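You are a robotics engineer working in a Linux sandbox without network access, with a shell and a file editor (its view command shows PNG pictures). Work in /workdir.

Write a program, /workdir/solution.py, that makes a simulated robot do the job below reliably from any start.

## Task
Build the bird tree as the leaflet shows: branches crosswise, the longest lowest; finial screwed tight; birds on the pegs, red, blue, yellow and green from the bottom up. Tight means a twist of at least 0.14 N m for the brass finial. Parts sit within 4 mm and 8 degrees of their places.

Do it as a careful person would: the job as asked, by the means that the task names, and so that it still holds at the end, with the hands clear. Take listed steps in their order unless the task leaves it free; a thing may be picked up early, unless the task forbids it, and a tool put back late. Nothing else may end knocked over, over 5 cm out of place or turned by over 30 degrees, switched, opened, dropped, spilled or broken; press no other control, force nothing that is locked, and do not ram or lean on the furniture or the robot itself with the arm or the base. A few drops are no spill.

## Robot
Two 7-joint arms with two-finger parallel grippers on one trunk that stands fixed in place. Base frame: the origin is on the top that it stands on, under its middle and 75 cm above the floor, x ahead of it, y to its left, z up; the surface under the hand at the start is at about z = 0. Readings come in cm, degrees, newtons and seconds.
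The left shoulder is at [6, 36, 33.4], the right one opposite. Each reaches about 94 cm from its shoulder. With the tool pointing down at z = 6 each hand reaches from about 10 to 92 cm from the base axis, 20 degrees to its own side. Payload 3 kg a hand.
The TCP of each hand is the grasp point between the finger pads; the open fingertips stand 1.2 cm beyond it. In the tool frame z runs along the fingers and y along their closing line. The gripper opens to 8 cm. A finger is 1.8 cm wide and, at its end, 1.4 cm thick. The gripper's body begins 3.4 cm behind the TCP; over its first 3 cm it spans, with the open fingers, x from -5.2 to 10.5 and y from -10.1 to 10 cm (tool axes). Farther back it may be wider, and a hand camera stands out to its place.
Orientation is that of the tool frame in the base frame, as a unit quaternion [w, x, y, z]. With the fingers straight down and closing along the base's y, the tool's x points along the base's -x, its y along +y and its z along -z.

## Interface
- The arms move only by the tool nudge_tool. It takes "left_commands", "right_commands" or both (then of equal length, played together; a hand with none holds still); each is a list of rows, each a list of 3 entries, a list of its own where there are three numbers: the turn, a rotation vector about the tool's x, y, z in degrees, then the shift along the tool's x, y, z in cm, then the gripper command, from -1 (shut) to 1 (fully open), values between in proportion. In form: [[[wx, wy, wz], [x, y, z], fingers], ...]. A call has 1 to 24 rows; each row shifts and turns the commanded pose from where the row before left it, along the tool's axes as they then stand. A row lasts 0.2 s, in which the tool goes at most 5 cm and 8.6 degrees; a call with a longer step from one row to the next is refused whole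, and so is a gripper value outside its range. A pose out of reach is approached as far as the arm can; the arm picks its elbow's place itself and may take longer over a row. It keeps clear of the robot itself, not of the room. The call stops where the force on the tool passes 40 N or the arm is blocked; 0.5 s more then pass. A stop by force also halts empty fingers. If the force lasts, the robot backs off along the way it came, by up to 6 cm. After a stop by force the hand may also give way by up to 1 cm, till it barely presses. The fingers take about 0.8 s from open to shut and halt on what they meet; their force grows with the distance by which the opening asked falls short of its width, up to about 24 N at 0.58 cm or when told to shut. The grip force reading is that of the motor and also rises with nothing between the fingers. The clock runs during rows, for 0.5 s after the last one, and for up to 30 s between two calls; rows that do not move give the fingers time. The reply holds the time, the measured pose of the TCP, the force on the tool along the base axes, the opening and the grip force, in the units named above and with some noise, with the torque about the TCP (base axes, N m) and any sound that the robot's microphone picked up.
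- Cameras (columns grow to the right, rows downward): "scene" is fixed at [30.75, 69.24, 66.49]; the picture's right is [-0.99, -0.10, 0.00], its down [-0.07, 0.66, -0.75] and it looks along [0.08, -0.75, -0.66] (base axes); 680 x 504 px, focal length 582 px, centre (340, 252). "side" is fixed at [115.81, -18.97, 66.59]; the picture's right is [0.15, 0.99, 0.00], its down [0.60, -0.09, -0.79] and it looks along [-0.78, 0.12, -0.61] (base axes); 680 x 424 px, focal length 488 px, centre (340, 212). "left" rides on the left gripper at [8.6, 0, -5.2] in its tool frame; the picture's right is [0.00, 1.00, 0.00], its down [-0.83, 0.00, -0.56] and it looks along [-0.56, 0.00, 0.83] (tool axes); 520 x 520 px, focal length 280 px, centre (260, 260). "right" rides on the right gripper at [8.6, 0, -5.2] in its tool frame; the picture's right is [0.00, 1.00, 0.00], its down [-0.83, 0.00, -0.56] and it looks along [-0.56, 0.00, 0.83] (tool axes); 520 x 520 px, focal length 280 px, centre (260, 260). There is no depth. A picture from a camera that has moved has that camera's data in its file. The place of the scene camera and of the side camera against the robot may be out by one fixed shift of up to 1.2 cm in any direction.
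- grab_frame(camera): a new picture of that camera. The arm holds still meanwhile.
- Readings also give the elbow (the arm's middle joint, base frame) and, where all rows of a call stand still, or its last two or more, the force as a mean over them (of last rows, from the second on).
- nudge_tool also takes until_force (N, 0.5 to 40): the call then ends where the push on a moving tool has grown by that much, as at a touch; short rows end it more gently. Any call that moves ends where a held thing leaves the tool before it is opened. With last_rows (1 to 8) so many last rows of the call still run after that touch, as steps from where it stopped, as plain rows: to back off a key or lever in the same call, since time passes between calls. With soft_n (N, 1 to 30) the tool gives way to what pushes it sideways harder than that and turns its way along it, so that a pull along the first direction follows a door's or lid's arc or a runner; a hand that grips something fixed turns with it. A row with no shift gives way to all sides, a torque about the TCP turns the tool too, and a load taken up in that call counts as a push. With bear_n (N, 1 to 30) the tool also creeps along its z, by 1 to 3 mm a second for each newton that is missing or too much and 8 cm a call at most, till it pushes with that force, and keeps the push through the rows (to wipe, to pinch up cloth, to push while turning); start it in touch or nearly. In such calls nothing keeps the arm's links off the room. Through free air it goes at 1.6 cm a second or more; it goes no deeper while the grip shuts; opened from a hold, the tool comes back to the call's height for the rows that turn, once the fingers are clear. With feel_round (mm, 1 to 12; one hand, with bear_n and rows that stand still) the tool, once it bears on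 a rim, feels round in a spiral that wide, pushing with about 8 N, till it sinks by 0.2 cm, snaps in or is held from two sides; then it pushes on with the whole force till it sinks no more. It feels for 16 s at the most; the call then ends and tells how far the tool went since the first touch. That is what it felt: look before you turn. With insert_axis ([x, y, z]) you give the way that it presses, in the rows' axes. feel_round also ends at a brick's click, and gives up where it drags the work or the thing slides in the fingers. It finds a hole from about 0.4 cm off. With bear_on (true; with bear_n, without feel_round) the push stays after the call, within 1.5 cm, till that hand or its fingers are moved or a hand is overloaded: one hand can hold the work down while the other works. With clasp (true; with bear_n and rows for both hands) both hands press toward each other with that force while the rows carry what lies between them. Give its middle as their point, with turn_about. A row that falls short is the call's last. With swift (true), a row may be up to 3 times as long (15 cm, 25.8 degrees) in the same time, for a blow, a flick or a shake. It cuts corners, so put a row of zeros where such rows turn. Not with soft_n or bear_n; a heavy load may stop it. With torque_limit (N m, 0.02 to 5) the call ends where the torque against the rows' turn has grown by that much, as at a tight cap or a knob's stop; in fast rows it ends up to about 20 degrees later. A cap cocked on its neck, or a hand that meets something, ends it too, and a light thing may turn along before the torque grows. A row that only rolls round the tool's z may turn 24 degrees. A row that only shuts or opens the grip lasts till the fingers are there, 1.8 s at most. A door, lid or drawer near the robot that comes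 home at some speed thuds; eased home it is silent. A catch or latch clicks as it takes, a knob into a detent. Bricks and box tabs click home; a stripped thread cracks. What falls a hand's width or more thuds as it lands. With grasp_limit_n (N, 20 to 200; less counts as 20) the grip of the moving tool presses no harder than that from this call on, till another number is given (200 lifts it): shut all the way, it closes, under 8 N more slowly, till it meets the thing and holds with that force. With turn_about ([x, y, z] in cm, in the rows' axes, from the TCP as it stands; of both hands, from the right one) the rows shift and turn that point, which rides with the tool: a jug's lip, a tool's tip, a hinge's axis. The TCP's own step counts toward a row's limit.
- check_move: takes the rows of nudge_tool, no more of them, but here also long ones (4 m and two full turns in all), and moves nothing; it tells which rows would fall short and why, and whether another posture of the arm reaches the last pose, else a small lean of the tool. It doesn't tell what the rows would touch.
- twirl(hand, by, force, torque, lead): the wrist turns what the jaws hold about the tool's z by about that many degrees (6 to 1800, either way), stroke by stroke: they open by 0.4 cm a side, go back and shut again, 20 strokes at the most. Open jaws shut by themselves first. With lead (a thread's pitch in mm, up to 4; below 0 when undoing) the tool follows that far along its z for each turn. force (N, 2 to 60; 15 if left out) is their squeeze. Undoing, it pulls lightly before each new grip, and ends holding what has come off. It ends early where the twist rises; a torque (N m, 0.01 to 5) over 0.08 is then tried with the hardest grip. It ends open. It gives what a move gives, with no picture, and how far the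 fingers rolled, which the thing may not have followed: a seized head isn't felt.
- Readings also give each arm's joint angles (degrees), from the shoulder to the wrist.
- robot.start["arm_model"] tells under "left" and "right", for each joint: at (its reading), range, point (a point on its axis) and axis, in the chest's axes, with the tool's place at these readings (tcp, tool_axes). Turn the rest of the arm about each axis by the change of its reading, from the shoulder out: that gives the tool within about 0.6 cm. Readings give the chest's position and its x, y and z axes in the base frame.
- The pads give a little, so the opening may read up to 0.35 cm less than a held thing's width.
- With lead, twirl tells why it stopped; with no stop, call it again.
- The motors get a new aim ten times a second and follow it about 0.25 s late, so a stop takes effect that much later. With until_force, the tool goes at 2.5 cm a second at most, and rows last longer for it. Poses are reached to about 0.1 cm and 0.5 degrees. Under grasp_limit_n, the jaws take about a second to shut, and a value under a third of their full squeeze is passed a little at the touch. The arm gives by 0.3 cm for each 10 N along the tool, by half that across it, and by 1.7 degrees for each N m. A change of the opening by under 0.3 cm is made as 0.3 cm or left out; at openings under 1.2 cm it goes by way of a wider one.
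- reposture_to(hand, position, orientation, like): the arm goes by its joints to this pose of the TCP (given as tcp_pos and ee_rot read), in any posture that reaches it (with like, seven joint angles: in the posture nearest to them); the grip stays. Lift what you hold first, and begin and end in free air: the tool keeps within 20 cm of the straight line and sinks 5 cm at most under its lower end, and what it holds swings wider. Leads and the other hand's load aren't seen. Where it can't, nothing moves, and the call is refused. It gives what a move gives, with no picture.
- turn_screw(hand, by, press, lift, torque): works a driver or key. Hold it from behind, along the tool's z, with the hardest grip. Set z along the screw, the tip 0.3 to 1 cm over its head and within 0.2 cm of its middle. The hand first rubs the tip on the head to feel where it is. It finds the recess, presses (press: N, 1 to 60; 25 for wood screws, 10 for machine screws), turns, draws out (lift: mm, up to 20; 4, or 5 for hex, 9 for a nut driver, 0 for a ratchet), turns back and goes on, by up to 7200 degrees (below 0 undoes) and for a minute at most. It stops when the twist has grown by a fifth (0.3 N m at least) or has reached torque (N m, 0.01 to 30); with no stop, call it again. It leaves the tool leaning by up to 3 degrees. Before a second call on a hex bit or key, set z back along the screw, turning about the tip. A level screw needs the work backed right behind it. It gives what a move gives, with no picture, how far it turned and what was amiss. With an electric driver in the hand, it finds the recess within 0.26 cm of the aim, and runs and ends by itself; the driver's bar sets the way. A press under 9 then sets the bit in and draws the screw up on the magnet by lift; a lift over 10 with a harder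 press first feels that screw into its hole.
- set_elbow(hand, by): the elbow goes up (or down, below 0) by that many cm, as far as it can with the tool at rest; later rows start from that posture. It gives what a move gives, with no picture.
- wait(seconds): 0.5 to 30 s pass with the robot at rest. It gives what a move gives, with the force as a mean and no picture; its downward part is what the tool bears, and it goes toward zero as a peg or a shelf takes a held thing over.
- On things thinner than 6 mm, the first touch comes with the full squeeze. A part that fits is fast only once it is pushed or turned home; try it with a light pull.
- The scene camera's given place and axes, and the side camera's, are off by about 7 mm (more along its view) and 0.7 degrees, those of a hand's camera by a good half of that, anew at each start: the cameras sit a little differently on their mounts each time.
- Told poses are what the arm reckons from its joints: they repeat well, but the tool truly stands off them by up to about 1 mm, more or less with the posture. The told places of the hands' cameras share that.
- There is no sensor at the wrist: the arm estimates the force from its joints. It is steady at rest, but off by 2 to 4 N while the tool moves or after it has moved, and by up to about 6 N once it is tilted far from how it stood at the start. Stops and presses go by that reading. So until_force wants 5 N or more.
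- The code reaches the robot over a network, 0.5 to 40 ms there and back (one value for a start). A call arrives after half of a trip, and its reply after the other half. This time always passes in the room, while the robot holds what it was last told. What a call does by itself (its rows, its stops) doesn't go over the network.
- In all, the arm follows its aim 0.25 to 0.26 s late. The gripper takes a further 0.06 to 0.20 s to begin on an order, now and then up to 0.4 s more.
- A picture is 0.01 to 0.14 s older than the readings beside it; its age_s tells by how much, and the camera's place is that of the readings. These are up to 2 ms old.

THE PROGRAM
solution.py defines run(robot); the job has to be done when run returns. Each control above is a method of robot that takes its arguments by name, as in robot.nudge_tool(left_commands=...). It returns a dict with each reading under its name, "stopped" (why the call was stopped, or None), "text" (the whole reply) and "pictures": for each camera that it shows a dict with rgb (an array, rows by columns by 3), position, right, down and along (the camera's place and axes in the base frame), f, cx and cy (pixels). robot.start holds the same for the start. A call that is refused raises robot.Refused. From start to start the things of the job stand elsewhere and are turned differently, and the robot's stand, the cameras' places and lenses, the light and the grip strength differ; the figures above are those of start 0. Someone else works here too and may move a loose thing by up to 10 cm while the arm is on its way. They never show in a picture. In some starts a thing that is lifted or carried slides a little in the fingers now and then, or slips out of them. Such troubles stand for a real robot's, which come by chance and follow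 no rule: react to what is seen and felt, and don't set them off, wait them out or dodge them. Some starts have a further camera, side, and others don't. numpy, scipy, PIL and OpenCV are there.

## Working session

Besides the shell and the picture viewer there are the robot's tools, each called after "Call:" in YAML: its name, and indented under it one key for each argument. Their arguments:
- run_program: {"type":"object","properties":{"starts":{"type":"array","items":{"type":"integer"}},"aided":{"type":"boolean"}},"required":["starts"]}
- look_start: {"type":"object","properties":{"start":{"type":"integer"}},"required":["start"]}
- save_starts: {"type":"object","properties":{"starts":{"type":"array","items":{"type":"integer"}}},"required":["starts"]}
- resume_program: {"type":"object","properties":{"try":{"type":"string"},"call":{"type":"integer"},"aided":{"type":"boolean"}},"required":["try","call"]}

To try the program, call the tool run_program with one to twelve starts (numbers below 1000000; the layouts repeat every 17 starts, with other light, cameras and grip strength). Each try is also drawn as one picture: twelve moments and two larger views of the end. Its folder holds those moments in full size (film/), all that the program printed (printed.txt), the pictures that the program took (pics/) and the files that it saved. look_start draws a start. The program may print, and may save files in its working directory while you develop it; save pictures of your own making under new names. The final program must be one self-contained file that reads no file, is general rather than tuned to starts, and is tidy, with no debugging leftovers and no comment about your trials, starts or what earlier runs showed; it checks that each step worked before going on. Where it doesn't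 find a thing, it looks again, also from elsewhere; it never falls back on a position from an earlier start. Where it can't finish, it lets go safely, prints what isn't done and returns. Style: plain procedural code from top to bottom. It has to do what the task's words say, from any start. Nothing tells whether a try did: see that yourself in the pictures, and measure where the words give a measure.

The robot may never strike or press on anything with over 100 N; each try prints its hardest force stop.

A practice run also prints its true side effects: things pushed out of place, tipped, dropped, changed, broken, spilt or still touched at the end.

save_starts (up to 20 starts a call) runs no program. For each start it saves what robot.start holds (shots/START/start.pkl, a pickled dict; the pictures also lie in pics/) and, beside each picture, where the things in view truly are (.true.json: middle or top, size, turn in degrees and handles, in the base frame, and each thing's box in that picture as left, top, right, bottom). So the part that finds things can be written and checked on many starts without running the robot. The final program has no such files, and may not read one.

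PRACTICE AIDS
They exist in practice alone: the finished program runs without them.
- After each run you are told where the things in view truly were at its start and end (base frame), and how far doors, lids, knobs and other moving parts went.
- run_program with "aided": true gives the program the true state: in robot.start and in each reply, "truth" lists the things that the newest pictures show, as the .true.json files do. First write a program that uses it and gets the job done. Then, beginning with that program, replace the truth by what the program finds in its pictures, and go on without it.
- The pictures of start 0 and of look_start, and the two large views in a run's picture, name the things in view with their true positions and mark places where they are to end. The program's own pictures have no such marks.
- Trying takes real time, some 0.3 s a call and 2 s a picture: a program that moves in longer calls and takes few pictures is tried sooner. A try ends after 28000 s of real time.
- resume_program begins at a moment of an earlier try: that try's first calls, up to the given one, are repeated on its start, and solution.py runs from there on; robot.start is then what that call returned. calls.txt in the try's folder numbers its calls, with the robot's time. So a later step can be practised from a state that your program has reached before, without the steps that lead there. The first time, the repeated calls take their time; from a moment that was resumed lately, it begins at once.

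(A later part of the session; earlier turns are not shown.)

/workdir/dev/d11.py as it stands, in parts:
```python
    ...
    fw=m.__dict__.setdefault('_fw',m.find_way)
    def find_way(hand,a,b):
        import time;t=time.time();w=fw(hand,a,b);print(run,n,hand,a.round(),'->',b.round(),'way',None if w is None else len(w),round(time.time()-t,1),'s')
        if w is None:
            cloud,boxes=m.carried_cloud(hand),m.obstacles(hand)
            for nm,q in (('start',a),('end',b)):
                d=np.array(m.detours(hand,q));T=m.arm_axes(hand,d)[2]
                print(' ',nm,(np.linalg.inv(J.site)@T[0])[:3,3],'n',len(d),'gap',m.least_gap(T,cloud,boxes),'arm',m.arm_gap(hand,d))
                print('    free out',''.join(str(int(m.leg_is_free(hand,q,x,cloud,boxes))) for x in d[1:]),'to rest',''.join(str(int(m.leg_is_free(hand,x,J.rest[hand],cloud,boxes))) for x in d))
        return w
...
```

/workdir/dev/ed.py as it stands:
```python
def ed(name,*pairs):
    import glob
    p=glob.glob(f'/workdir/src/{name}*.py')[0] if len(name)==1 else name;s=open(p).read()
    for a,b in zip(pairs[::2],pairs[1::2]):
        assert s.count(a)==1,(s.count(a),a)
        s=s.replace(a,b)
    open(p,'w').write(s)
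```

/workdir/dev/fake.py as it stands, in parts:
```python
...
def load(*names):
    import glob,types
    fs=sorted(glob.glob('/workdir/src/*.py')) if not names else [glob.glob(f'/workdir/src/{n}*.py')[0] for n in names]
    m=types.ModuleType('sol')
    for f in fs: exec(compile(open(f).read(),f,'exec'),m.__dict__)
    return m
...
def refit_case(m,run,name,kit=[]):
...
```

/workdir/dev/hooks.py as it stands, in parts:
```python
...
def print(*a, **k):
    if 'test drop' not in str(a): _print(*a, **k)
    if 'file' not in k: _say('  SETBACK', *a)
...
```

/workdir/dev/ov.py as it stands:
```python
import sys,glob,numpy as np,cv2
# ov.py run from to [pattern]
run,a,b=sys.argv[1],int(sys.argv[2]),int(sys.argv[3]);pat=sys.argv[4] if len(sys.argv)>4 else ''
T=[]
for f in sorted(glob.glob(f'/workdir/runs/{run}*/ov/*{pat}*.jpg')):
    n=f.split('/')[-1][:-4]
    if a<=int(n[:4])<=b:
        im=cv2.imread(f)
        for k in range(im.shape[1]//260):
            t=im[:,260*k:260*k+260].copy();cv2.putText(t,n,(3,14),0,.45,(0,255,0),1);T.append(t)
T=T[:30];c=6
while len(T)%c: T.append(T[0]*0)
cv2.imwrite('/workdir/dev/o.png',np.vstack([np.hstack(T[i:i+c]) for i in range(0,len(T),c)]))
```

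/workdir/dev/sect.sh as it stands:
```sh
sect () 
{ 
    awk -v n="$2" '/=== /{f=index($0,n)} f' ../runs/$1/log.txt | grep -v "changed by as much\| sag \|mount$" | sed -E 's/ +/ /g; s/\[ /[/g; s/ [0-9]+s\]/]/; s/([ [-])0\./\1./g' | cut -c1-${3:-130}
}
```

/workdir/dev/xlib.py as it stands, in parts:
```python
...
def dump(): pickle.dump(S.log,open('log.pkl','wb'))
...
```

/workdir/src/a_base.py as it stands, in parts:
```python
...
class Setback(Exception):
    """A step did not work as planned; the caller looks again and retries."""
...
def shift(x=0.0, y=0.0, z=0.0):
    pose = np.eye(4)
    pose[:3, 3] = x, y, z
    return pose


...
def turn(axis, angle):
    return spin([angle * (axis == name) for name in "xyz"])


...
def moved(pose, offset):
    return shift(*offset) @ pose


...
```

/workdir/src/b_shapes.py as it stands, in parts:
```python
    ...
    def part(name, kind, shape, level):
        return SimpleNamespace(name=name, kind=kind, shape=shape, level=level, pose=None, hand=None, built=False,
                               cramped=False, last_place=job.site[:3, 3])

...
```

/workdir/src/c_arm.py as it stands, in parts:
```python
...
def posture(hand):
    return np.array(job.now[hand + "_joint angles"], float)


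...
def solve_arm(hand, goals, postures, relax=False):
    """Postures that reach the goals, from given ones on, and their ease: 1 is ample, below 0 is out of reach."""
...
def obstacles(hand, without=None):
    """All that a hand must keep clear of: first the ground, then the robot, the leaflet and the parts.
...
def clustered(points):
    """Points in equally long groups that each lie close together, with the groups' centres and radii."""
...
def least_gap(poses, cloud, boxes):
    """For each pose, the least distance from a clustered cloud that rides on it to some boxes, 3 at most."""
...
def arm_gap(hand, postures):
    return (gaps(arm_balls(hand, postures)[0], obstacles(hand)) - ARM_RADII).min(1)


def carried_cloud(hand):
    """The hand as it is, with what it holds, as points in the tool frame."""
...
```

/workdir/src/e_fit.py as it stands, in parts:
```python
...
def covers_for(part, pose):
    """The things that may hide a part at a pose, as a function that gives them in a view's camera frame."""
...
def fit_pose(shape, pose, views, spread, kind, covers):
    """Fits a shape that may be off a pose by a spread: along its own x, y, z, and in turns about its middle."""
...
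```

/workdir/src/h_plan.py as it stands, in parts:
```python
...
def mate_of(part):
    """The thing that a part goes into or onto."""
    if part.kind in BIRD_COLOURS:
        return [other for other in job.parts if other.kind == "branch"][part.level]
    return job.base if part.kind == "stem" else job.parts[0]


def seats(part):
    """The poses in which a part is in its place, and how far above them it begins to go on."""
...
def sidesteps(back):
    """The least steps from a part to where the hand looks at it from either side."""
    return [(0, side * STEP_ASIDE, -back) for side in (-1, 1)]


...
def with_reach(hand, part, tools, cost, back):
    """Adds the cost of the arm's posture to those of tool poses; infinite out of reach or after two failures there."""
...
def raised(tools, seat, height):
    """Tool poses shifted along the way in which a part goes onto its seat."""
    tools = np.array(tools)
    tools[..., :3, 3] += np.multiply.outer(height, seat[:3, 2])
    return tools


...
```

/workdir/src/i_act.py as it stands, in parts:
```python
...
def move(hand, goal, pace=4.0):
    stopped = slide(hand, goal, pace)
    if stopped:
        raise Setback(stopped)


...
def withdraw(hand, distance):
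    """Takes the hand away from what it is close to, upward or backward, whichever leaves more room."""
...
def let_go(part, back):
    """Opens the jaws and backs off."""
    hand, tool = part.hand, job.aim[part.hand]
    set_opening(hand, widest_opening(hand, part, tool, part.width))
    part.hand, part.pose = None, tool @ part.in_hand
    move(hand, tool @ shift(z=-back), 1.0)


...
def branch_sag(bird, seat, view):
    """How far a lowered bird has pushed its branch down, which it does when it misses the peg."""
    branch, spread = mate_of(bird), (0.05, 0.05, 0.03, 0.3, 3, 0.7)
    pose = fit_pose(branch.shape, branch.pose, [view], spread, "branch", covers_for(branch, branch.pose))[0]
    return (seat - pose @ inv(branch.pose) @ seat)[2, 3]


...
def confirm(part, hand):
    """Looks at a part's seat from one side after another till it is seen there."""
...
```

View /workdir/dev/o.png

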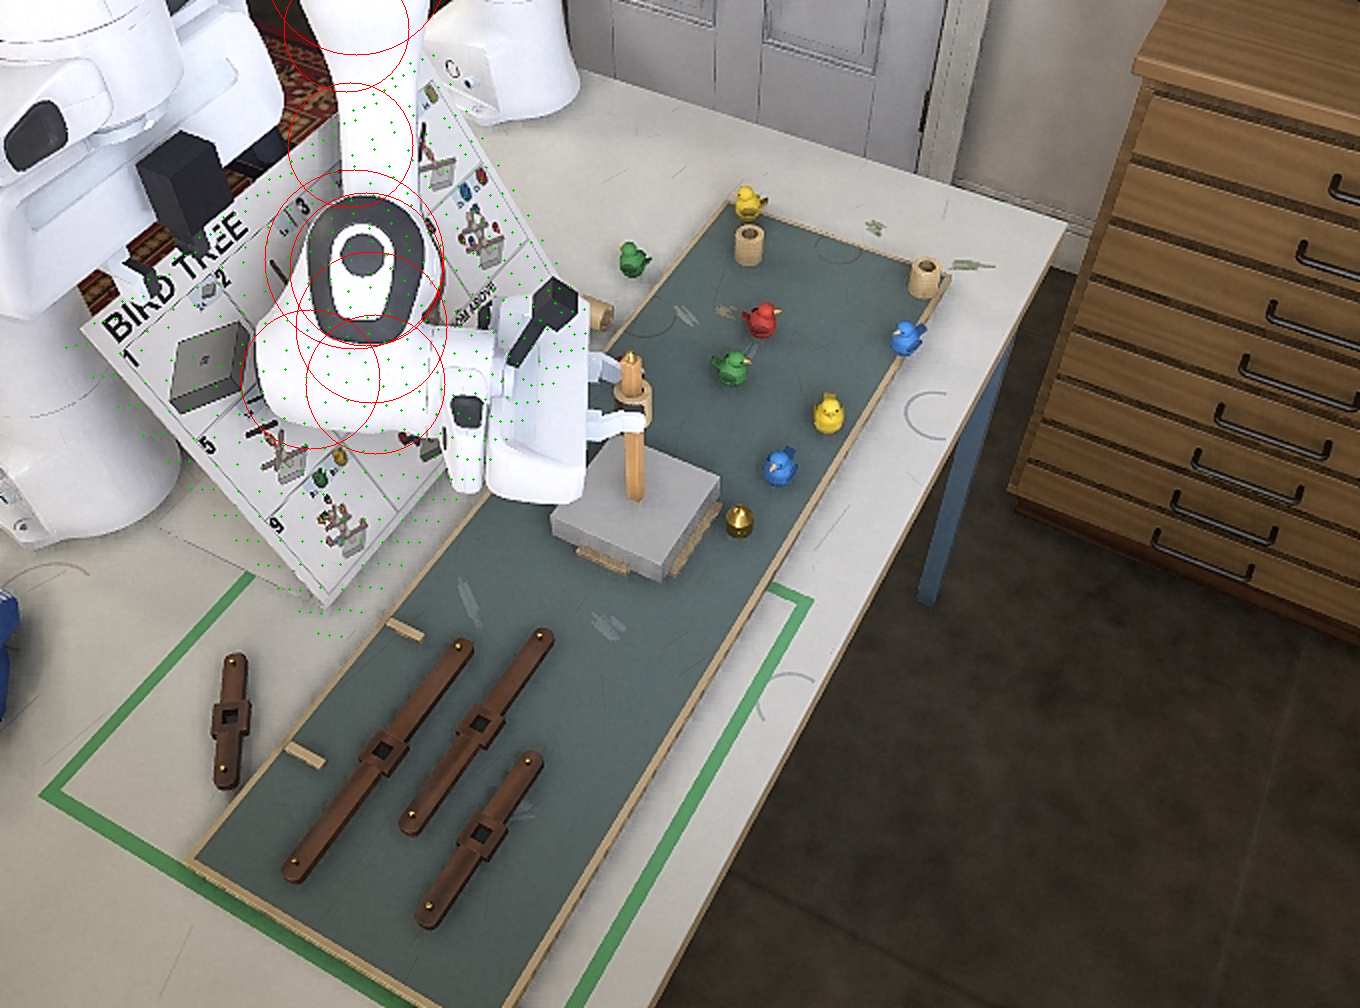

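```bash
cd /workdir/dev; . ./sect.sh; sect 020_start53 "first red" 170 | head -70; python ov.py 020_start53 345 402
```

```text
[341] === first red bird [-16.61 20.71 1.31] lean 93 real 1419
[341] grasp left w3.7 g5.5 (-18.4 21.3 1.8 h-100 t-25 r-3) [12s]
[347] refit first red bird q0.77/0.77 moved [-.03 .06 .33] rot 2 
[347] grasp left w3.7 g5.5 (-18.5 21.3 2.1 h-100 t-25 r-4) [9s]
[350] feel (-18.5 21.3 2.1 h-100 t-25 r-4) short .00 off [. .02 .01] F [-.4, .7, 2.5] w5.53
[353] in hand q0.76 w3.65 d[.06 .09 .14] r[.11 -.29 .51] 
[353] seat None
[353] put_down
[358] feel (10.7 22.7 3.6 h-130 t-52 r-4) short .20 off [.11 .1 .12] F [1.1, 2.6, 4.8] w3.65
[360] put_down done None 
[360] grasp left w2.8 g0.3 (10.6 22.0 3.8 h141 t5 r10) [1s]
[366] refit first red bird q0.00/0.00 LOST 
[366] find [('first red bird', 'no')] [.61, .4] [1s]
[366] SETBACK first red bird: it is not where it was
[366] search
[375] find [('first red bird', '[7.45 16.98 2.47] ')] [.66, .55] [2s]
[375] search done None 
[375] grasp right w2.8 g5.7 (6.7 18.3 3.2 h-57 t-47 r4) [2s]
[380] refit first red bird q0.66/0.77 moved [-.03 .04 .38] rot 33 
[380] grasp right w3.5 g2.4 (5.7 18.6 3.3 h-48 t-35 r-7) [1s]
[382] feel (5.7 18.6 3.3 h-48 t-35 r-7) short .00 off [.02 -.06 -.02] F [.3, .9, .3] w4.6
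[385] in hand q0.67 w3.27 d[.05 -.05 .09] r[-1.37 .38 .92] 
[385] seat (-.3 -11.1 10.5 h-83 t60 r-8) drop .0
[391] in hand q0.64 w3.27 d[-.03 . .03] r[-.35 -1.12 .26] 
[391] mate q0.58 d[-.04 .12 -.02] r[.07 -.19 -.96] 
[391] seat (-.5 -11.0 10.5 h-83 t59 r-9) drop .0
[395] feel (-.5 -11.0 10.5 h-83 t59 r-9) short .00 off [.06 .01 -.06] F [-.4, 4.0, 1.7] w3.27
[396] in hand q0.63 w3.27 d[.02 -.01 -.02] r[.29 -.81 .1 ] 
[402] mate q0.52 d[.06 -.06 -.01] r[-.39 .14 .05] 
[402] seated False q0.11 d[.28 .07 -.01] r[.5 2.03 -2.05] 
[404] mate q0.53 d[-.01 .05 -.09] r[.34 -.12 -.08] 
[404] seated False q0.11 d[-.13 .14 .08] r[-.53 .58 -1.48] 
[406] mate q0.59 d[-.03 -.01 .1 ] r[.65 -.18 -.21] 
[406] seated False q0.10 d[.11 .14 .34] r[-.67 .66 -.29] 
[409] mate q0.57 d[.05 .02 -.15] r[-.64 1.02 .38] 
[409] seated False q0.14 d[-.04 .17 .03] r[-.31 .7 -1.22] 
[412] mate q0.50 d[.03 -.02 .12] r[-.1 -.21 -.09] 
[412] seated False q0.18 d[-.41 .11 -.17] r[.17 -.62 -.97] 
[412] SETBACK first red bird: it is not seen in its place
[412] search
[426] find [('first red bird', 'no')] [] [0s]
[451] find [('first red bird', 'no')] [] [0s]
[493] find [('first red bird', 'no')] [] [0s]
[493] SETBACK Giving up: the first red bird was not found.
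[494] SETBACK Not done: first red bird, second red bird, first blue bird, second blue bird, first yellow bird, second yellow bird, first green bird, second green bird.
[494] END real 1672 cpu 146 MB 419 ['first red bird', 'second red bird', 'first blue bird', 'second blue bird', 'first yellow bird', 'second yellow bird', 'first green bi
```

View /workdir/dev/o.png

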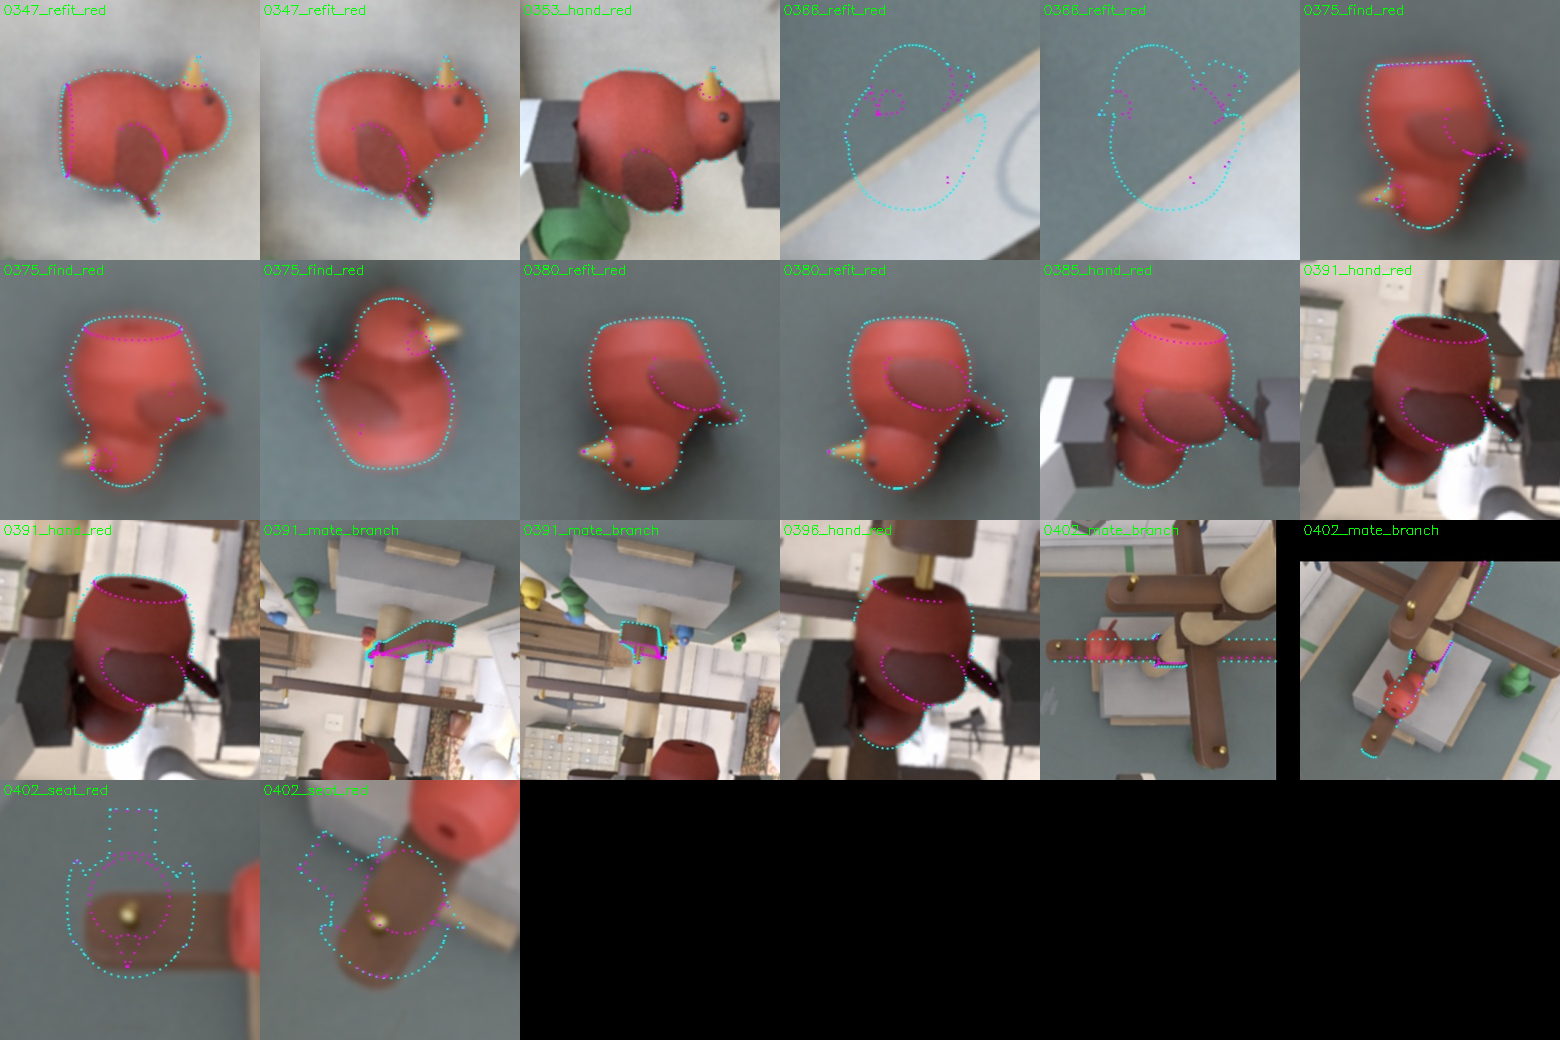

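```bash
cd /workdir/dev; grep -h " sag " ../runs/020_start53/log.txt; cat d12.py; cat d14.py; ls ../runs/020_start53/fits | tail -20; grep -c " sag " ../runs/0*/log.txt | grep -v ":0"
```

```text
[396 765s]   sag 0.01
from fake import *
np.set_printoptions(precision=2,suppress=True,linewidth=170)
m=load();ims=[]
for a in sys.argv[1:]:
    run,n=a.split(':')
    p,V,D=refit_case(m,run,n+'_sag');v=V[0];b=m.mate_of(p);seat=D['seat']
    cov=m.covers_for(b,b.pose)
    pose,q=m.fit_pose(b.shape,b.pose,[v],(0.05,0.05,0.03,0.3,3,0.7),'branch',cov)
    pt,nm,w,o=m.visible_edges(b.shape,v,np.linalg.inv(m.eye_of(v))@pose,cov(v))
    T=D['truth'];T=T.get('things',[]) if isinstance(T,dict) else T
    print(a,'q',round(q,2),'amount',w.sum().round(),m.rotation_between(b.pose,pose),(seat-pose@np.linalg.inv(b.pose)@seat)[2,3],[(t['name'][:14],t['centre'],t['tilt'],t['yaw']) for t in T if np.linalg.norm(np.array(t['centre'])-b.pose[:3,3])<1.5 or 'stem' in t['name']])
    im=(255*(np.clip(v.rgb,0,255)/255)**.7).astype(np.uint8).copy()
    for P,c in ((b.pose,(0,255,255)),(pose,(255,0,255))):
        pt=m.visible_edges(b.shape,v,np.linalg.inv(m.eye_of(v))@P,cov(v))[0]
        for x in m.project(v,m.apply(P,pt)): cv2.circle(im,tuple(int(k) for k in np.rint(x*8)),8,c,-1,cv2.LINE_AA,3)
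    ims.append(im)
show(ims,min(3,len(ims)))
from fake import *
np.set_printoptions(precision=2,suppress=True,linewidth=170)
m=load();ims=[]
for a in sys.argv[1:]:
    run,n=a.split(':')
    p,V,D=refit_case(m,run,n+'_mate');b=m.mate_of(p);q=m.fit_mate(p,V)
    peg=min((b.pose@g for g in b.shape.pegs),key=lambda g:np.linalg.norm(g[:3,3]-V[0].tool[:3,3]))
    for v in V:
        seen=np.linalg.inv(m.eye_of(v))@b.pose
        ims.append(overlay(m,b.shape,seen,v,400,2.0,m.covers_for(b,b.pose)(v),(np.linalg.inv(b.pose)@peg)[:3,3]))
    for v in V:
        ims.append(overlay(m,p.shape,np.linalg.inv(m.eye_of(v))@v.tool@p.in_hand,v,400,2.6))
    print(a,q,m.rotation_between(b.seat,b.pose),(np.linalg.inv(b.seat)@b.pose)[:3,3],[(np.linalg.inv(peg)@m.eye_of(v))[:3,3] for v in V])
show(ims,4)
0341_seat.pkl
0347_refit.pkl
0353_hand.pkl
0366_refit.pkl
0380_refit.pkl
0385_hand.pkl
0391_hand.pkl
0391_mate.pkl
0396_hand.pkl
0396_sag.pkl
0402_mate.pkl
0402_seat.pkl
0404_mate.pkl
0404_seat.pkl
0406_mate.pkl
0406_seat.pkl
0409_mate.pkl
0409_seat.pkl
0412_mate.pkl
0412_seat.pkl
../runs/015_start17/log.txt:10
../runs/015_start19/log.txt:8
../runs/015_start20/log.txt:8
../runs/015_start21/log.txt:8
../runs/015_start24/log.txt:8
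../runs/015_start27/log.txt:8
../runs/016_start22/log.txt:8
../runs/016_start25/log.txt:10
../runs/016_start26/log.txt:8
../runs/016_start28/log.txt:8
../runs/016_start29/log.txt:8
../runs/016_start30/log.txt:8
../runs/016_start32/log.txt:8
../runs/016_start33/log.txt:8
../runs/016_start34/log.txt:8
../runs/016_start35/log.txt:8
../runs/019_start37/log.txt:1
../runs/019_start38/log.txt:3
../runs/019_start39/log.txt:3
../runs/019_start48/log.txt:4
../runs/020_start53/log.txt:1
../runs/020_start55/log.txt:8
../runs/020_start58/log.txt:8
../runs/020_start59/log.txt:8
../runs/020_start65/log.txt:8
../runs/020_start67/log.txt:8
../runs/020_start68/log.txt:8
../runs/020_start81/log.txt:8
```

```bash
cd /workdir/dev; export OMP_NUM_THREADS=1; python d12.py 020_start53:0396; cp o.png o1.png; python d14.py 020_start53:0391; python - <<'E'
from PIL import Image
a=Image.open('/workdir/dev/o1.png').resize((1040,1040),Image.BICUBIC).crop((0,0,1040,700));b=Image.open('/workdir/dev/o.png')
c=Image.new('RGB',(1600,1100));c.paste(a,(0,0));c.paste(b,(0,700));c.save('/workdir/dev/o.png')
E
```

```text
020_start53:0396 q 0.44 amount 316.0 [-0.02  0.01  0.41] 0.008363776954421809 []
020_start53:0391 0.5773142811158715 [ 0.11 -0.19 -1.  ] [-0.14 -0.04 -0.02] [array([12.96,  4.76,  1.9 ]), array([13.71, -1.39,  0.96])]
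```

View /workdir/dev/o.png

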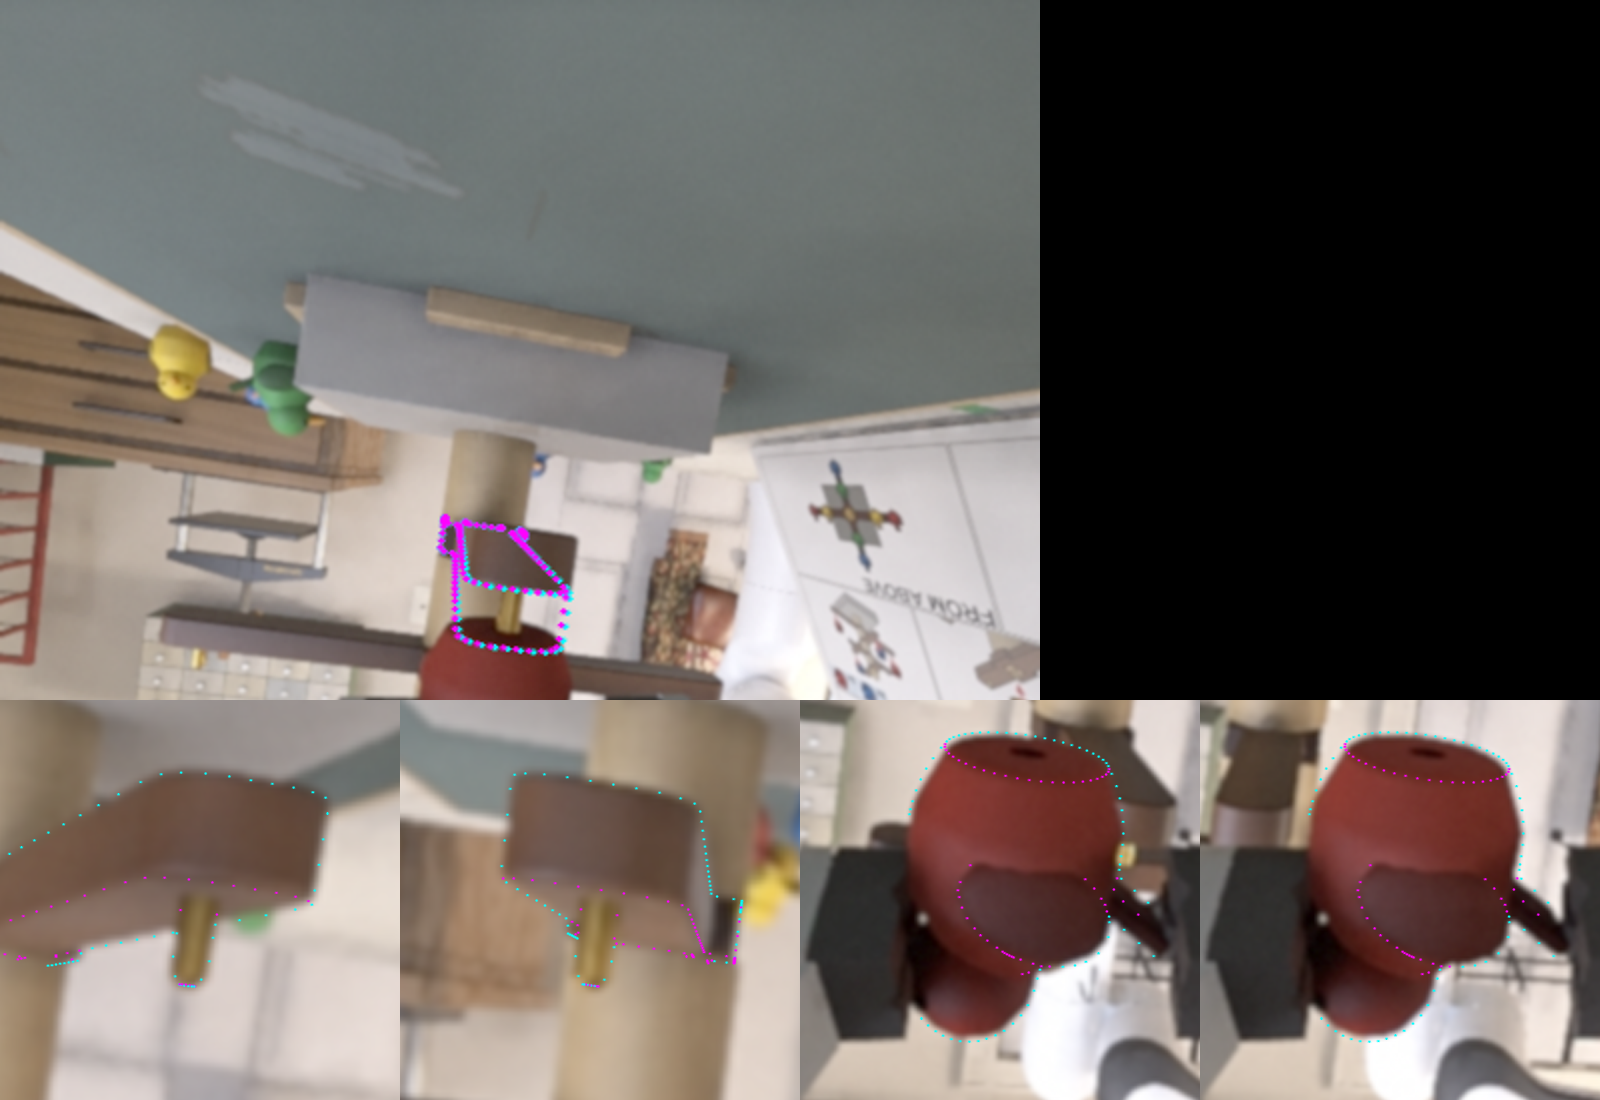

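```bash
cd /workdir/dev; nproc; cat > d17.py <<'E'
from fake import *
import re
from multiprocessing import Pool
np.set_printoptions(precision=2,suppress=True,linewidth=170)
m=load();inv=np.linalg.inv
def one(f):
    run,n=f.split('/')[-3],f.split('/')[-1][:4]
    try: p,V,D=refit_case(m,run,n+'_sag')
    except Exception as e: return None
    v=V[0];b=m.mate_of(p);seat=D['seat'];cov=m.covers_for(b,b.pose)
    x=(inv(b.pose)@seat)[0,3];out=[]
    for sag in (-0.3,0,0.3,0.55,0.8,1.05):
        P=b.pose@m.shift(z=0.5)@m.turn('y',np.degrees(sag/x))@m.shift(z=-0.5)
        pose,q=m.fit_pose(b.shape,P,[v],(0.05,0.05,0.03,0.3,0.5,0.7),'branch',cov)
        out.append(((seat-pose@inv(b.pose)@seat)[2,3],q))
    old=m.branch_sag(p,seat,v)
    L=open(f'/workdir/runs/{run}/log.txt').read().split('\n');k=[i for i,l in enumerate(L) if l.startswith(f'[{int(n)} ') and ' sag ' in l][0]
    res=next(('OK' if 'seated True' in l else 'RETRY' if 'feel' in l or 'would not' in l else 'FELL') for l in L[k+1:]+['not seen'] if 'seated True' in l or 'not seen' in l or 'feel' in l or 'would not' in l)
    t=np.degrees(np.arctan2(-v.tool[2,0],-v.tool[2,2]));o=np.array(out)
    return dict(run=run,n=n,res=res,t=t,w=p.width,level=p.level,old=old,o=o)
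if __name__=='__main__':
    fs=sorted(glob.glob('/workdir/runs/*/fits/*_sag.pkl'))
    R=[r for r in Pool(6).map(one,fs) if r];pickle.dump(R,open('sag.pkl','wb'))
    for r in R:
        o=r['o'];best=o[o[:,1].argmax()]
        if r['res']!='OK' or best[0]>0.35 or r['old']>0.4: print(r['run'],r['n'],r['res'],'t%.0f w%.1f L%d old %.2f best %.2f'%(r['t'],r['w'],r['level'],r['old'],best[0]),o[:,0],o[:,1])
    print(len(R),np.histogram([r['t'] for r in R],np.arange(-90,91,20)),np.unique([r['w'] for r in R],return_counts=True))
E
OMP_NUM_THREADS=1 python d17.py
```

```text
2
015_start17 0982 RETRY t-27 w2.8 L0 old 0.48 best 0.39 [-0.09  0.2   0.39  0.54  0.71  0.89] [0.59 0.64 0.66 0.66 0.64 0.61]
015_start17 0986 RETRY t-27 w2.8 L0 old 0.42 best 0.37 [-0.07  0.17  0.37  0.55  0.72  0.91] [0.56 0.61 0.62 0.61 0.61 0.59]
015_start17 0990 OK t-27 w2.8 L0 old 0.43 best 0.55 [-0.09  0.18  0.37  0.55  0.71  0.89] [0.59 0.64 0.64 0.65 0.65 0.62]
015_start17 1025 OK t-30 w2.8 L1 old -0.14 best 0.56 [-0.3  -0.    0.3   0.56  0.81  1.05] [0.06 0.06 0.04 0.1  0.09 0.09]
015_start19 0566 OK t-33 w2.8 L1 old 0.00 best 0.80 [-0.29  0.    0.3   0.55  0.8   1.05] [0.09 0.09 0.09 0.08 0.12 0.12]
015_start19 0594 OK t-24 w3.5 L2 old 0.42 best 0.54 [-0.26  0.03  0.32  0.54  0.76  0.98] [0.49 0.52 0.57 0.57 0.54 0.47]
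015_start20 0529 OK t-34 w2.8 L2 old 0.49 best 0.55 [-0.25  0.05  0.33  0.55  0.78  1.  ] [0.54 0.56 0.6  0.61 0.59 0.59]
015_start24 0429 OK t-20 w3.5 L0 old 0.34 best 0.46 [-0.12  0.16  0.33  0.46  0.61  0.81] [0.62 0.68 0.71 0.71 0.7  0.65]
015_start24 0500 OK t-33 w2.8 L1 old -0.09 best 0.79 [-0.29 -0.01  0.28  0.55  0.79  1.04] [0.67 0.66 0.67 0.68 0.69 0.68]
015_start27 0628 OK t-33 w2.8 L2 old 0.55 best 1.02 [-0.26  0.05  0.35  0.56  0.81  1.02] [0.5  0.53 0.56 0.58 0.6  0.64]
015_start27 0652 OK t-15 w2.8 L3 old 0.41 best 0.29 [-0.28  0.02  0.29  0.46  0.62  1.03] [0.39 0.43 0.54 0.53 0.48 0.43]
016_start25 0448 RETRY t-31 w2.8 L1 old 0.58 best 0.58 [-0.3   0.03  0.34  0.58  0.81  1.04] [0.61 0.61 0.64 0.65 0.65 0.64]
016_start25 0452 RETRY t-31 w2.8 L1 old 0.58 best 0.58 [-0.3   0.02  0.34  0.58  0.82  1.07] [0.59 0.58 0.63 0.64 0.63 0.62]
016_start25 0456 OK t-31 w2.8 L1 old -0.21 best 0.57 [-0.3  -0.01  0.34  0.57  0.81  1.06] [0.57 0.57 0.62 0.63 0.61 0.61]
016_start25 0503 OK t-32 w2.8 L1 old -0.00 best 1.04 [-0.3  -0.    0.3   0.55  0.8   1.04] [0.79 0.79 0.8  0.78 0.79 0.8 ]
016_start26 0472 OK t-36 w2.8 L1 old 0.02 best 1.05 [-0.29  0.    0.3   0.55  0.8   1.05] [0.17 0.18 0.18 0.14 0.18 0.26]
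016_start28 0605 OK t-19 w2.8 L3 old -0.20 best 0.80 [-0.3  -0.01  0.3   0.56  0.8   1.03] [0.53 0.54 0.55 0.57 0.6  0.56]
016_start29 0360 OK t-28 w3.5 L0 old 0.35 best 0.54 [-0.29  0.02  0.31  0.54  0.78  1.02] [0.7  0.68 0.69 0.7  0.7  0.69]
016_start29 0522 OK t-91 w3.5 L2 old 0.21 best 0.49 [-0.33 -0.04  0.27  0.49  0.66  1.06] [0.58 0.55 0.62 0.65 0.61 0.48]
016_start34 0504 OK t-30 w3.5 L2 old -0.14 best 0.81 [-0.29 -0.02  0.3   0.55  0.81  1.05] [0.55 0.59 0.61 0.6  0.62 0.59]
016_start35 0439 OK t-29 w2.8 L1 old 0.39 best 0.55 [-0.29  0.04  0.32  0.55  0.81  1.05] [0.69 0.68 0.69 0.71 0.68 0.66]
019_start37 0744 OK t-88 w3.5 L0 old 0.39 best 0.35 [-0.16  0.1   0.35  0.49  0.64  1.08] [0.51 0.55 0.56 0.54 0.53 0.46]
019_start39 0667 RETRY t-33 w3.5 L0 old 0.56 best 0.57 [-0.27  0.01  0.31  0.57  0.78  1.01] [0.65 0.65 0.64 0.66 0.65 0.65]
019_start39 0671 FELL t-33 w3.5 L0 old 0.02 best -0.28 [-0.28 -0.    0.29  0.58  0.81  1.09] [0.59 0.59 0.57 0.57 0.57 0.55]
020_start53 0396 FELL t59 w3.5 L0 old 0.01 best 0.90 [-0.44  0.01  0.39  0.41  0.9   0.9 ] [0.29 0.44 0.31 0.3  0.53 0.53]
020_start55 0431 OK t-28 w2.8 L1 old -0.18 best 0.79 [-0.29 -0.02  0.31  0.55  0.79  1.03] [0.49 0.51 0.52 0.53 0.54 0.53]
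020_start55 0457 OK t-32 w2.8 L1 old 0.17 best 1.04 [-0.28  0.    0.3   0.56  0.79  1.04] [0.67 0.65 0.7  0.69 0.69 0.71]
020_start59 0499 OK t-32 w2.8 L1 old 0.12 best 1.04 [-0.29  0.01  0.3   0.55  0.8   1.04] [0.61 0.63 0.64 0.64 0.66 0.69]
020_start65 0493 OK t-13 w2.8 L1 old 0.17 best 0.43 [-0.15  0.06  0.25  0.43  0.63  0.9 ] [0.67 0.73 0.73 0.74 0.7  0.65]
020_start67 0620 OK t-80 w3.5 L0 old 0.44 best 0.53 [-0.16  0.12  0.36  0.53  0.72  1.06] [0.49 0.54 0.53 0.54 0.54 0.41]
020_start67 0800 OK t-89 w3.5 L2 old 0.37 best 0.48 [-0.19  0.    0.33  0.48  0.67  1.08] [0.42 0.48 0.54 0.55 0.48 0.37]
020_start81 0443 OK t-20 w3.5 L0 old 0.14 best 0.49 [-0.18  0.02  0.28  0.49  0.67  0.91] [0.69 0.7  0.69 0.72 0.7  0.66]
200 (array([  9,   3,  54, 117,  13,   2,   0,   1,   0]), array([-90, -70, -50, -30, -10,  10,  30,  50,  70,  90])) (array([2.75, 3.5 ]), array([134,  66]))
```

```bash
cd /workdir/dev; rm -rf src_bak3; cp -r ../src src_bak3; PYTHONPATH=. python - <<'E'
from ed import ed
ed('c','ARM_RADII = np.array([7.5, 8.5, 7, 7, 4.5, 4.5, 6.5, 6, 6, 5.5, 5.5])','ARM_RADII = np.array([7.5, 8.5, 7, 7, 4.5, 4.5, 6.5, 6, 6, 5.5, 6.5])',
'''def leg_is_free(hand, start, end, cloud, boxes):
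    """Whether the straight way between two postures is free; it may begin and end close to things."""''',
'''def leg_is_free(hand, start, end, cloud, boxes, margin):
    """Whether the straight way between two postures keeps a margin; it may begin and end closer to things."""''',
'''    wanted = np.minimum(gap[0] - 0.15 + 0.12 * gone, gap[-1] - 0.15 + 0.12 * gone[::-1])
    return (gap >= np.minimum(wanted, 1.8)).all()''',
'''    wanted = np.minimum(gap[0] - 0.15 + 0.12 * gone, gap[-1] - 0.15 + 0.12 * gone[::-1])
    return (gap >= np.minimum(wanted, margin)).all()''',
'def find_way(hand, start, end):','def find_way(hand, start, end, margin):',
'leg_is_free(hand, stops[a], stops[b], cloud, boxes)','leg_is_free(hand, stops[a], stops[b], cloud, boxes, margin)',
'''    way = find_way(hand, posture(hand), end)
    if way is None:
        raise Setback("no free way for the %s arm" % hand)
''','''    for margin in (1.8, 0.9):
        way = find_way(hand, posture(hand), end, margin)
        if way is not None:
            break
    else:
        raise Setback("no free way for the %s arm" % hand)
''')
ed('h','''def with_reach(hand, part, tools, cost, back):
    """Adds the cost of the arm's posture to those of tool poses; infinite out of reach or after two failures there."""
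''','''def with_reach(hand, part, tools, cost, back, *later):
    """Adds the cost of the arm's posture to those of tool poses, from which it slides on to some later ones.

    The cost is infinite out of reach, and after two failures there.
    """
''',
'''        for step in [(0, 0, 0), *sidesteps(back)]:
''','''        for goals in [*(tools @ shift(*step) for step in sidesteps(back)), tools, *later]:
''',
'postures, ease = solve_arm(hand, tools[some] @ shift(*step), postures)','postures, ease = solve_arm(hand, goals[some], postures)',
'''    room, drop = np.where(tools[:, 2, 2] < 0.2, 2.5, -1.0), np.full(len(tools), np.inf)''',
'''    room, drop = np.where(tools[:, 2, 2] < 0.2, 2.5, -1.0), np.zeros(len(tools))''',
'''    cost = with_reach(hand, part, raised(tools, poses[0], entry + HOVER), cost, AIM_BACK)
''','''    hover, lowest = raised(tools, poses[0], entry + HOVER), raised(tools, poses[0], drop)
    cost = with_reach(hand, part, hover, cost, AIM_BACK, lowest, lowest @ shift(z=-AIM_BACK))
''')
ed('i','''    """Takes the hand away from what it is close to, upward or backward, whichever leaves more room."""
    job.moving, tool = hand, job.aim[hand]
    ways = [up * np.array([0, 0, 1]) - (1 - up) * tool[:3, 2] for up in (1, 0.5, 0)]
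    steps = np.linspace(0, distance, 7)[1:]
    paths = [np.array([moved(tool, way / norm(way) * step) for step in steps]) for way in ways]
    cloud, boxes = carried_cloud(hand), obstacles(hand)
    move(hand, max(paths, key=lambda path: -np.exp(-4 * least_gap(path, cloud, boxes)).sum())[-1], 1.5)
''','''    """Takes hand and arm away from what they are close to: upward or backward, or aside if that is much freer."""
    job.moving, tool = hand, job.aim[hand]
    ways = [up * np.array([0, 0, 1]) - (1 - up) * tool[:3, 2] for up in (1, 0.5, 0)]
    ways += [(job.site @ turn("z", angle))[:3, 0] + (0, 0, rise) for angle in range(0, 360, 45) for rise in (0, 0.5, 2)]
    paths = np.array([[moved(tool, way / norm(way) * distance * k / 6) for k in range(1, 7)] for way in ways])
    cost = np.exp(-4 * room_around(hand, paths.reshape(-1, 4, 4))).reshape(len(ways), -1).sum(1)
    cost[3:] = 2 * cost[3:] + 0.01
    move(hand, paths[cost.argmin(), -1], 1.5)
''',
'''    if least_gap(job.aim[hand][None], carried_cloud(hand), obstacles(hand))[0] < 1:
''','''    if room_around(hand, job.aim[hand][None])[0] < 1.8:
''',
'''    let_go(part, AIM_BACK)
    if part.kind in ("stem", *ROUND_KINDS):
        seat = seats(part)[0][0]
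    part.seat = mate_of(part).seat @ inv(mate_of(part).pose) @ seat
    confirm(part, hand)
''','''    if part.kind in ("stem", *ROUND_KINDS):
        seat = seats(part)[0][0]
    part.seat = mate_of(part).seat @ inv(mate_of(part).pose) @ seat
    try:
        let_go(part, AIM_BACK)
    except Setback:
        part.pose = part.seat
        withdraw(hand, AIM_BACK)
    confirm(part, hand)
''')
ed('c','''    return clustered(np.unique(np.vstack(points), axis=0))
''','''    return clustered(np.unique(np.vstack(points), axis=0))


def room_around(hand, tools):
    """The room that a hand, its load and its arm have at some poses near by; below zero out of reach."""
    postures, ease = solve_arm(hand, tools, np.tile(posture(hand), (len(tools), 1)))
    room = np.minimum(least_gap(tools, carried_cloud(hand), obstacles(hand)), arm_gap(hand, postures))
    return np.where(ease > -0.5, room, -1)
''')
E
sed -i 's/def find_way(hand,a,b):/def find_way(hand,a,b,mg):/; s/w=fw(hand,a,b)/w=fw(hand,a,b,mg)/; s/cloud,boxes)))/cloud,boxes,mg)))/g' d11.py; OMP_NUM_THREADS=1 python d11.py 020_start61:201 020_start62:115 | cut -c1-200; cat tp.py | head -40
```

```text
020_start61 201 right [ -1.  19.  -1. 142. -28.  21. -65.] -> [ 17.  -6.   2. 131.   4.  63.  15.] way None 0.8 s
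  start [ -0.2 -20.    5.9] n 18 gap [ 1.5 -0.1  1.8  3.   3.   3.   3.   3.   3.   3.   2.1  0.8 -0.4  0.8  2.1  3.   3.   2.2] arm [10.5 11.4 11.7 12.5 12.5 12.5 10.9 12.5 12.4 12.5  6.6  4.5  4.4  
    free out 00000000000100000 to rest 011111111111000111
  end [-2.2 -3.4 28.9] n 18 gap [3. 3. 3. 3. 3. 3. 3. 3. 3. 3. 3. 3. 3. 3. 3. 3. 3. 3.] arm [12.5 12.5 12.5 12.5 12.5 12.5 12.4 12.5 12.5 12.5 12.5 12.5 12.5 12.5 12.5 12.5 12.5 12.5]
    free out 11111111111111111 to rest 111111111111111111
020_start61 201 right [ -1.  19.  -1. 142. -28.  21. -65.] -> [ 17.  -6.   2. 131.   4.  63.  15.] way 2 0.1 s
ok
020_start62 115 left [  17.   50.    7.   85.   -2.   53. -153.] -> [17. 44. 16. 85. 74. 79. 55.] way 2 0.1 s
ok
[[-164.  -99. -164.    6. -164.  -33. -209.]
 [ 164.   99.  164.  174.  164.  179.  119.]] {'left': array([-10.3, -42.8,  -0.2, 141.3,  -0.2,  81.5, -10.5]), 'right': array([-10.3, -42.8,  -0.2, 141.3,  -0.2,  81.5, -10.5])}
"plans every step offline on the surveyed layouts"
from tq import *
np.set_printoptions(precision=0)
def desc(T):
    T=inv(m.job.site)@T
    return f"(h{m.heading_of(np.cross(T[:3,1],[0,0,-1])):.0f} t{np.degrees(np.arctan2(-T[2,0],-T[2,2])):.0f} r{np.degrees(np.arcsin(T[2,1])):.0f} z{T[2,3]:.1f})"
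quiet='-q' in sys.argv
for i in ([int(a) for a in sys.argv[1:] if a!='-q'] or range(17)):
    setup(i,0);J=m.job;t00=time.time();nd=0
    for p in J.parts:
        m.take_awkward_first(p);J.due=p;J.worked_out={};s=f"{i} {p.name[:12]:12} l{m.lean_of(p.pose):.0f} {(inv(J.site)@p.pose)[:2,3]}";t=time.time();bad=False
        for k in range(5):
            q=m.next_to_take(p);s+=' CRAMPED'*p.cramped+' NEIGHBOUR'*(q is not p);h,g=m.choose_grasp(p,m.HANDS);p.cramped=False
            if h is None or k==4: s+=' NO PLAN';p.pose=m.seats(p)[0][0];bad=True;break
            p.hand=h;c=m.mount_costs(h,p,g.held[None],np.array([g.width]))[0].min();p.hand=None;spot=how=None if np.isfinite(c) else 1;s+=f" | {h[0]} c{c:.1f} w{g.width:.1f} g{g.cost:.1f} {desc(p.pose@g.taken)}";bad|=g.cost>=5 or (how is not None and m.lean_of(p.pose)>5) or (how is None and c>7)
            if spot is None:
                c,d=m.mount_costs(h,p,g.held[None],np.array([g.width]));k=c[0].argmin();p.pose=m.seats(p)[0][k]
                s+=f" -> {desc(p.pose@g.held)} drop {d[0,k]:.1f} mc{c[0,k]:.1f}"
                if p.kind=='stem': p.pose=m.seats(p)[0][0]
                break
            nd+=1;p.hand,p.in_hand,p.width=h,inv(g.held),g.width;T,how=m.choose_stopover(p);p.hand=None;P=T@inv(g.held)
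            s+=f" -> DOWN {desc(T)} lean{m.lean_of(P):.0f}";p.pose=m.shift(*P[:2,3],1.2)@m.turn('z',m.heading_of(P[:,0])) if how else m.moved(P,(0,0,1.2-m.apply(P,p.shape.corners)[:,2].min()))
        p.built=True
        if bad or not quiet: print(s,f'[{time.time()-t:.0f}s]',flush=True)
    print(i,'set-downs',nd,'time',round(time.time()-t00),flush=True)
```

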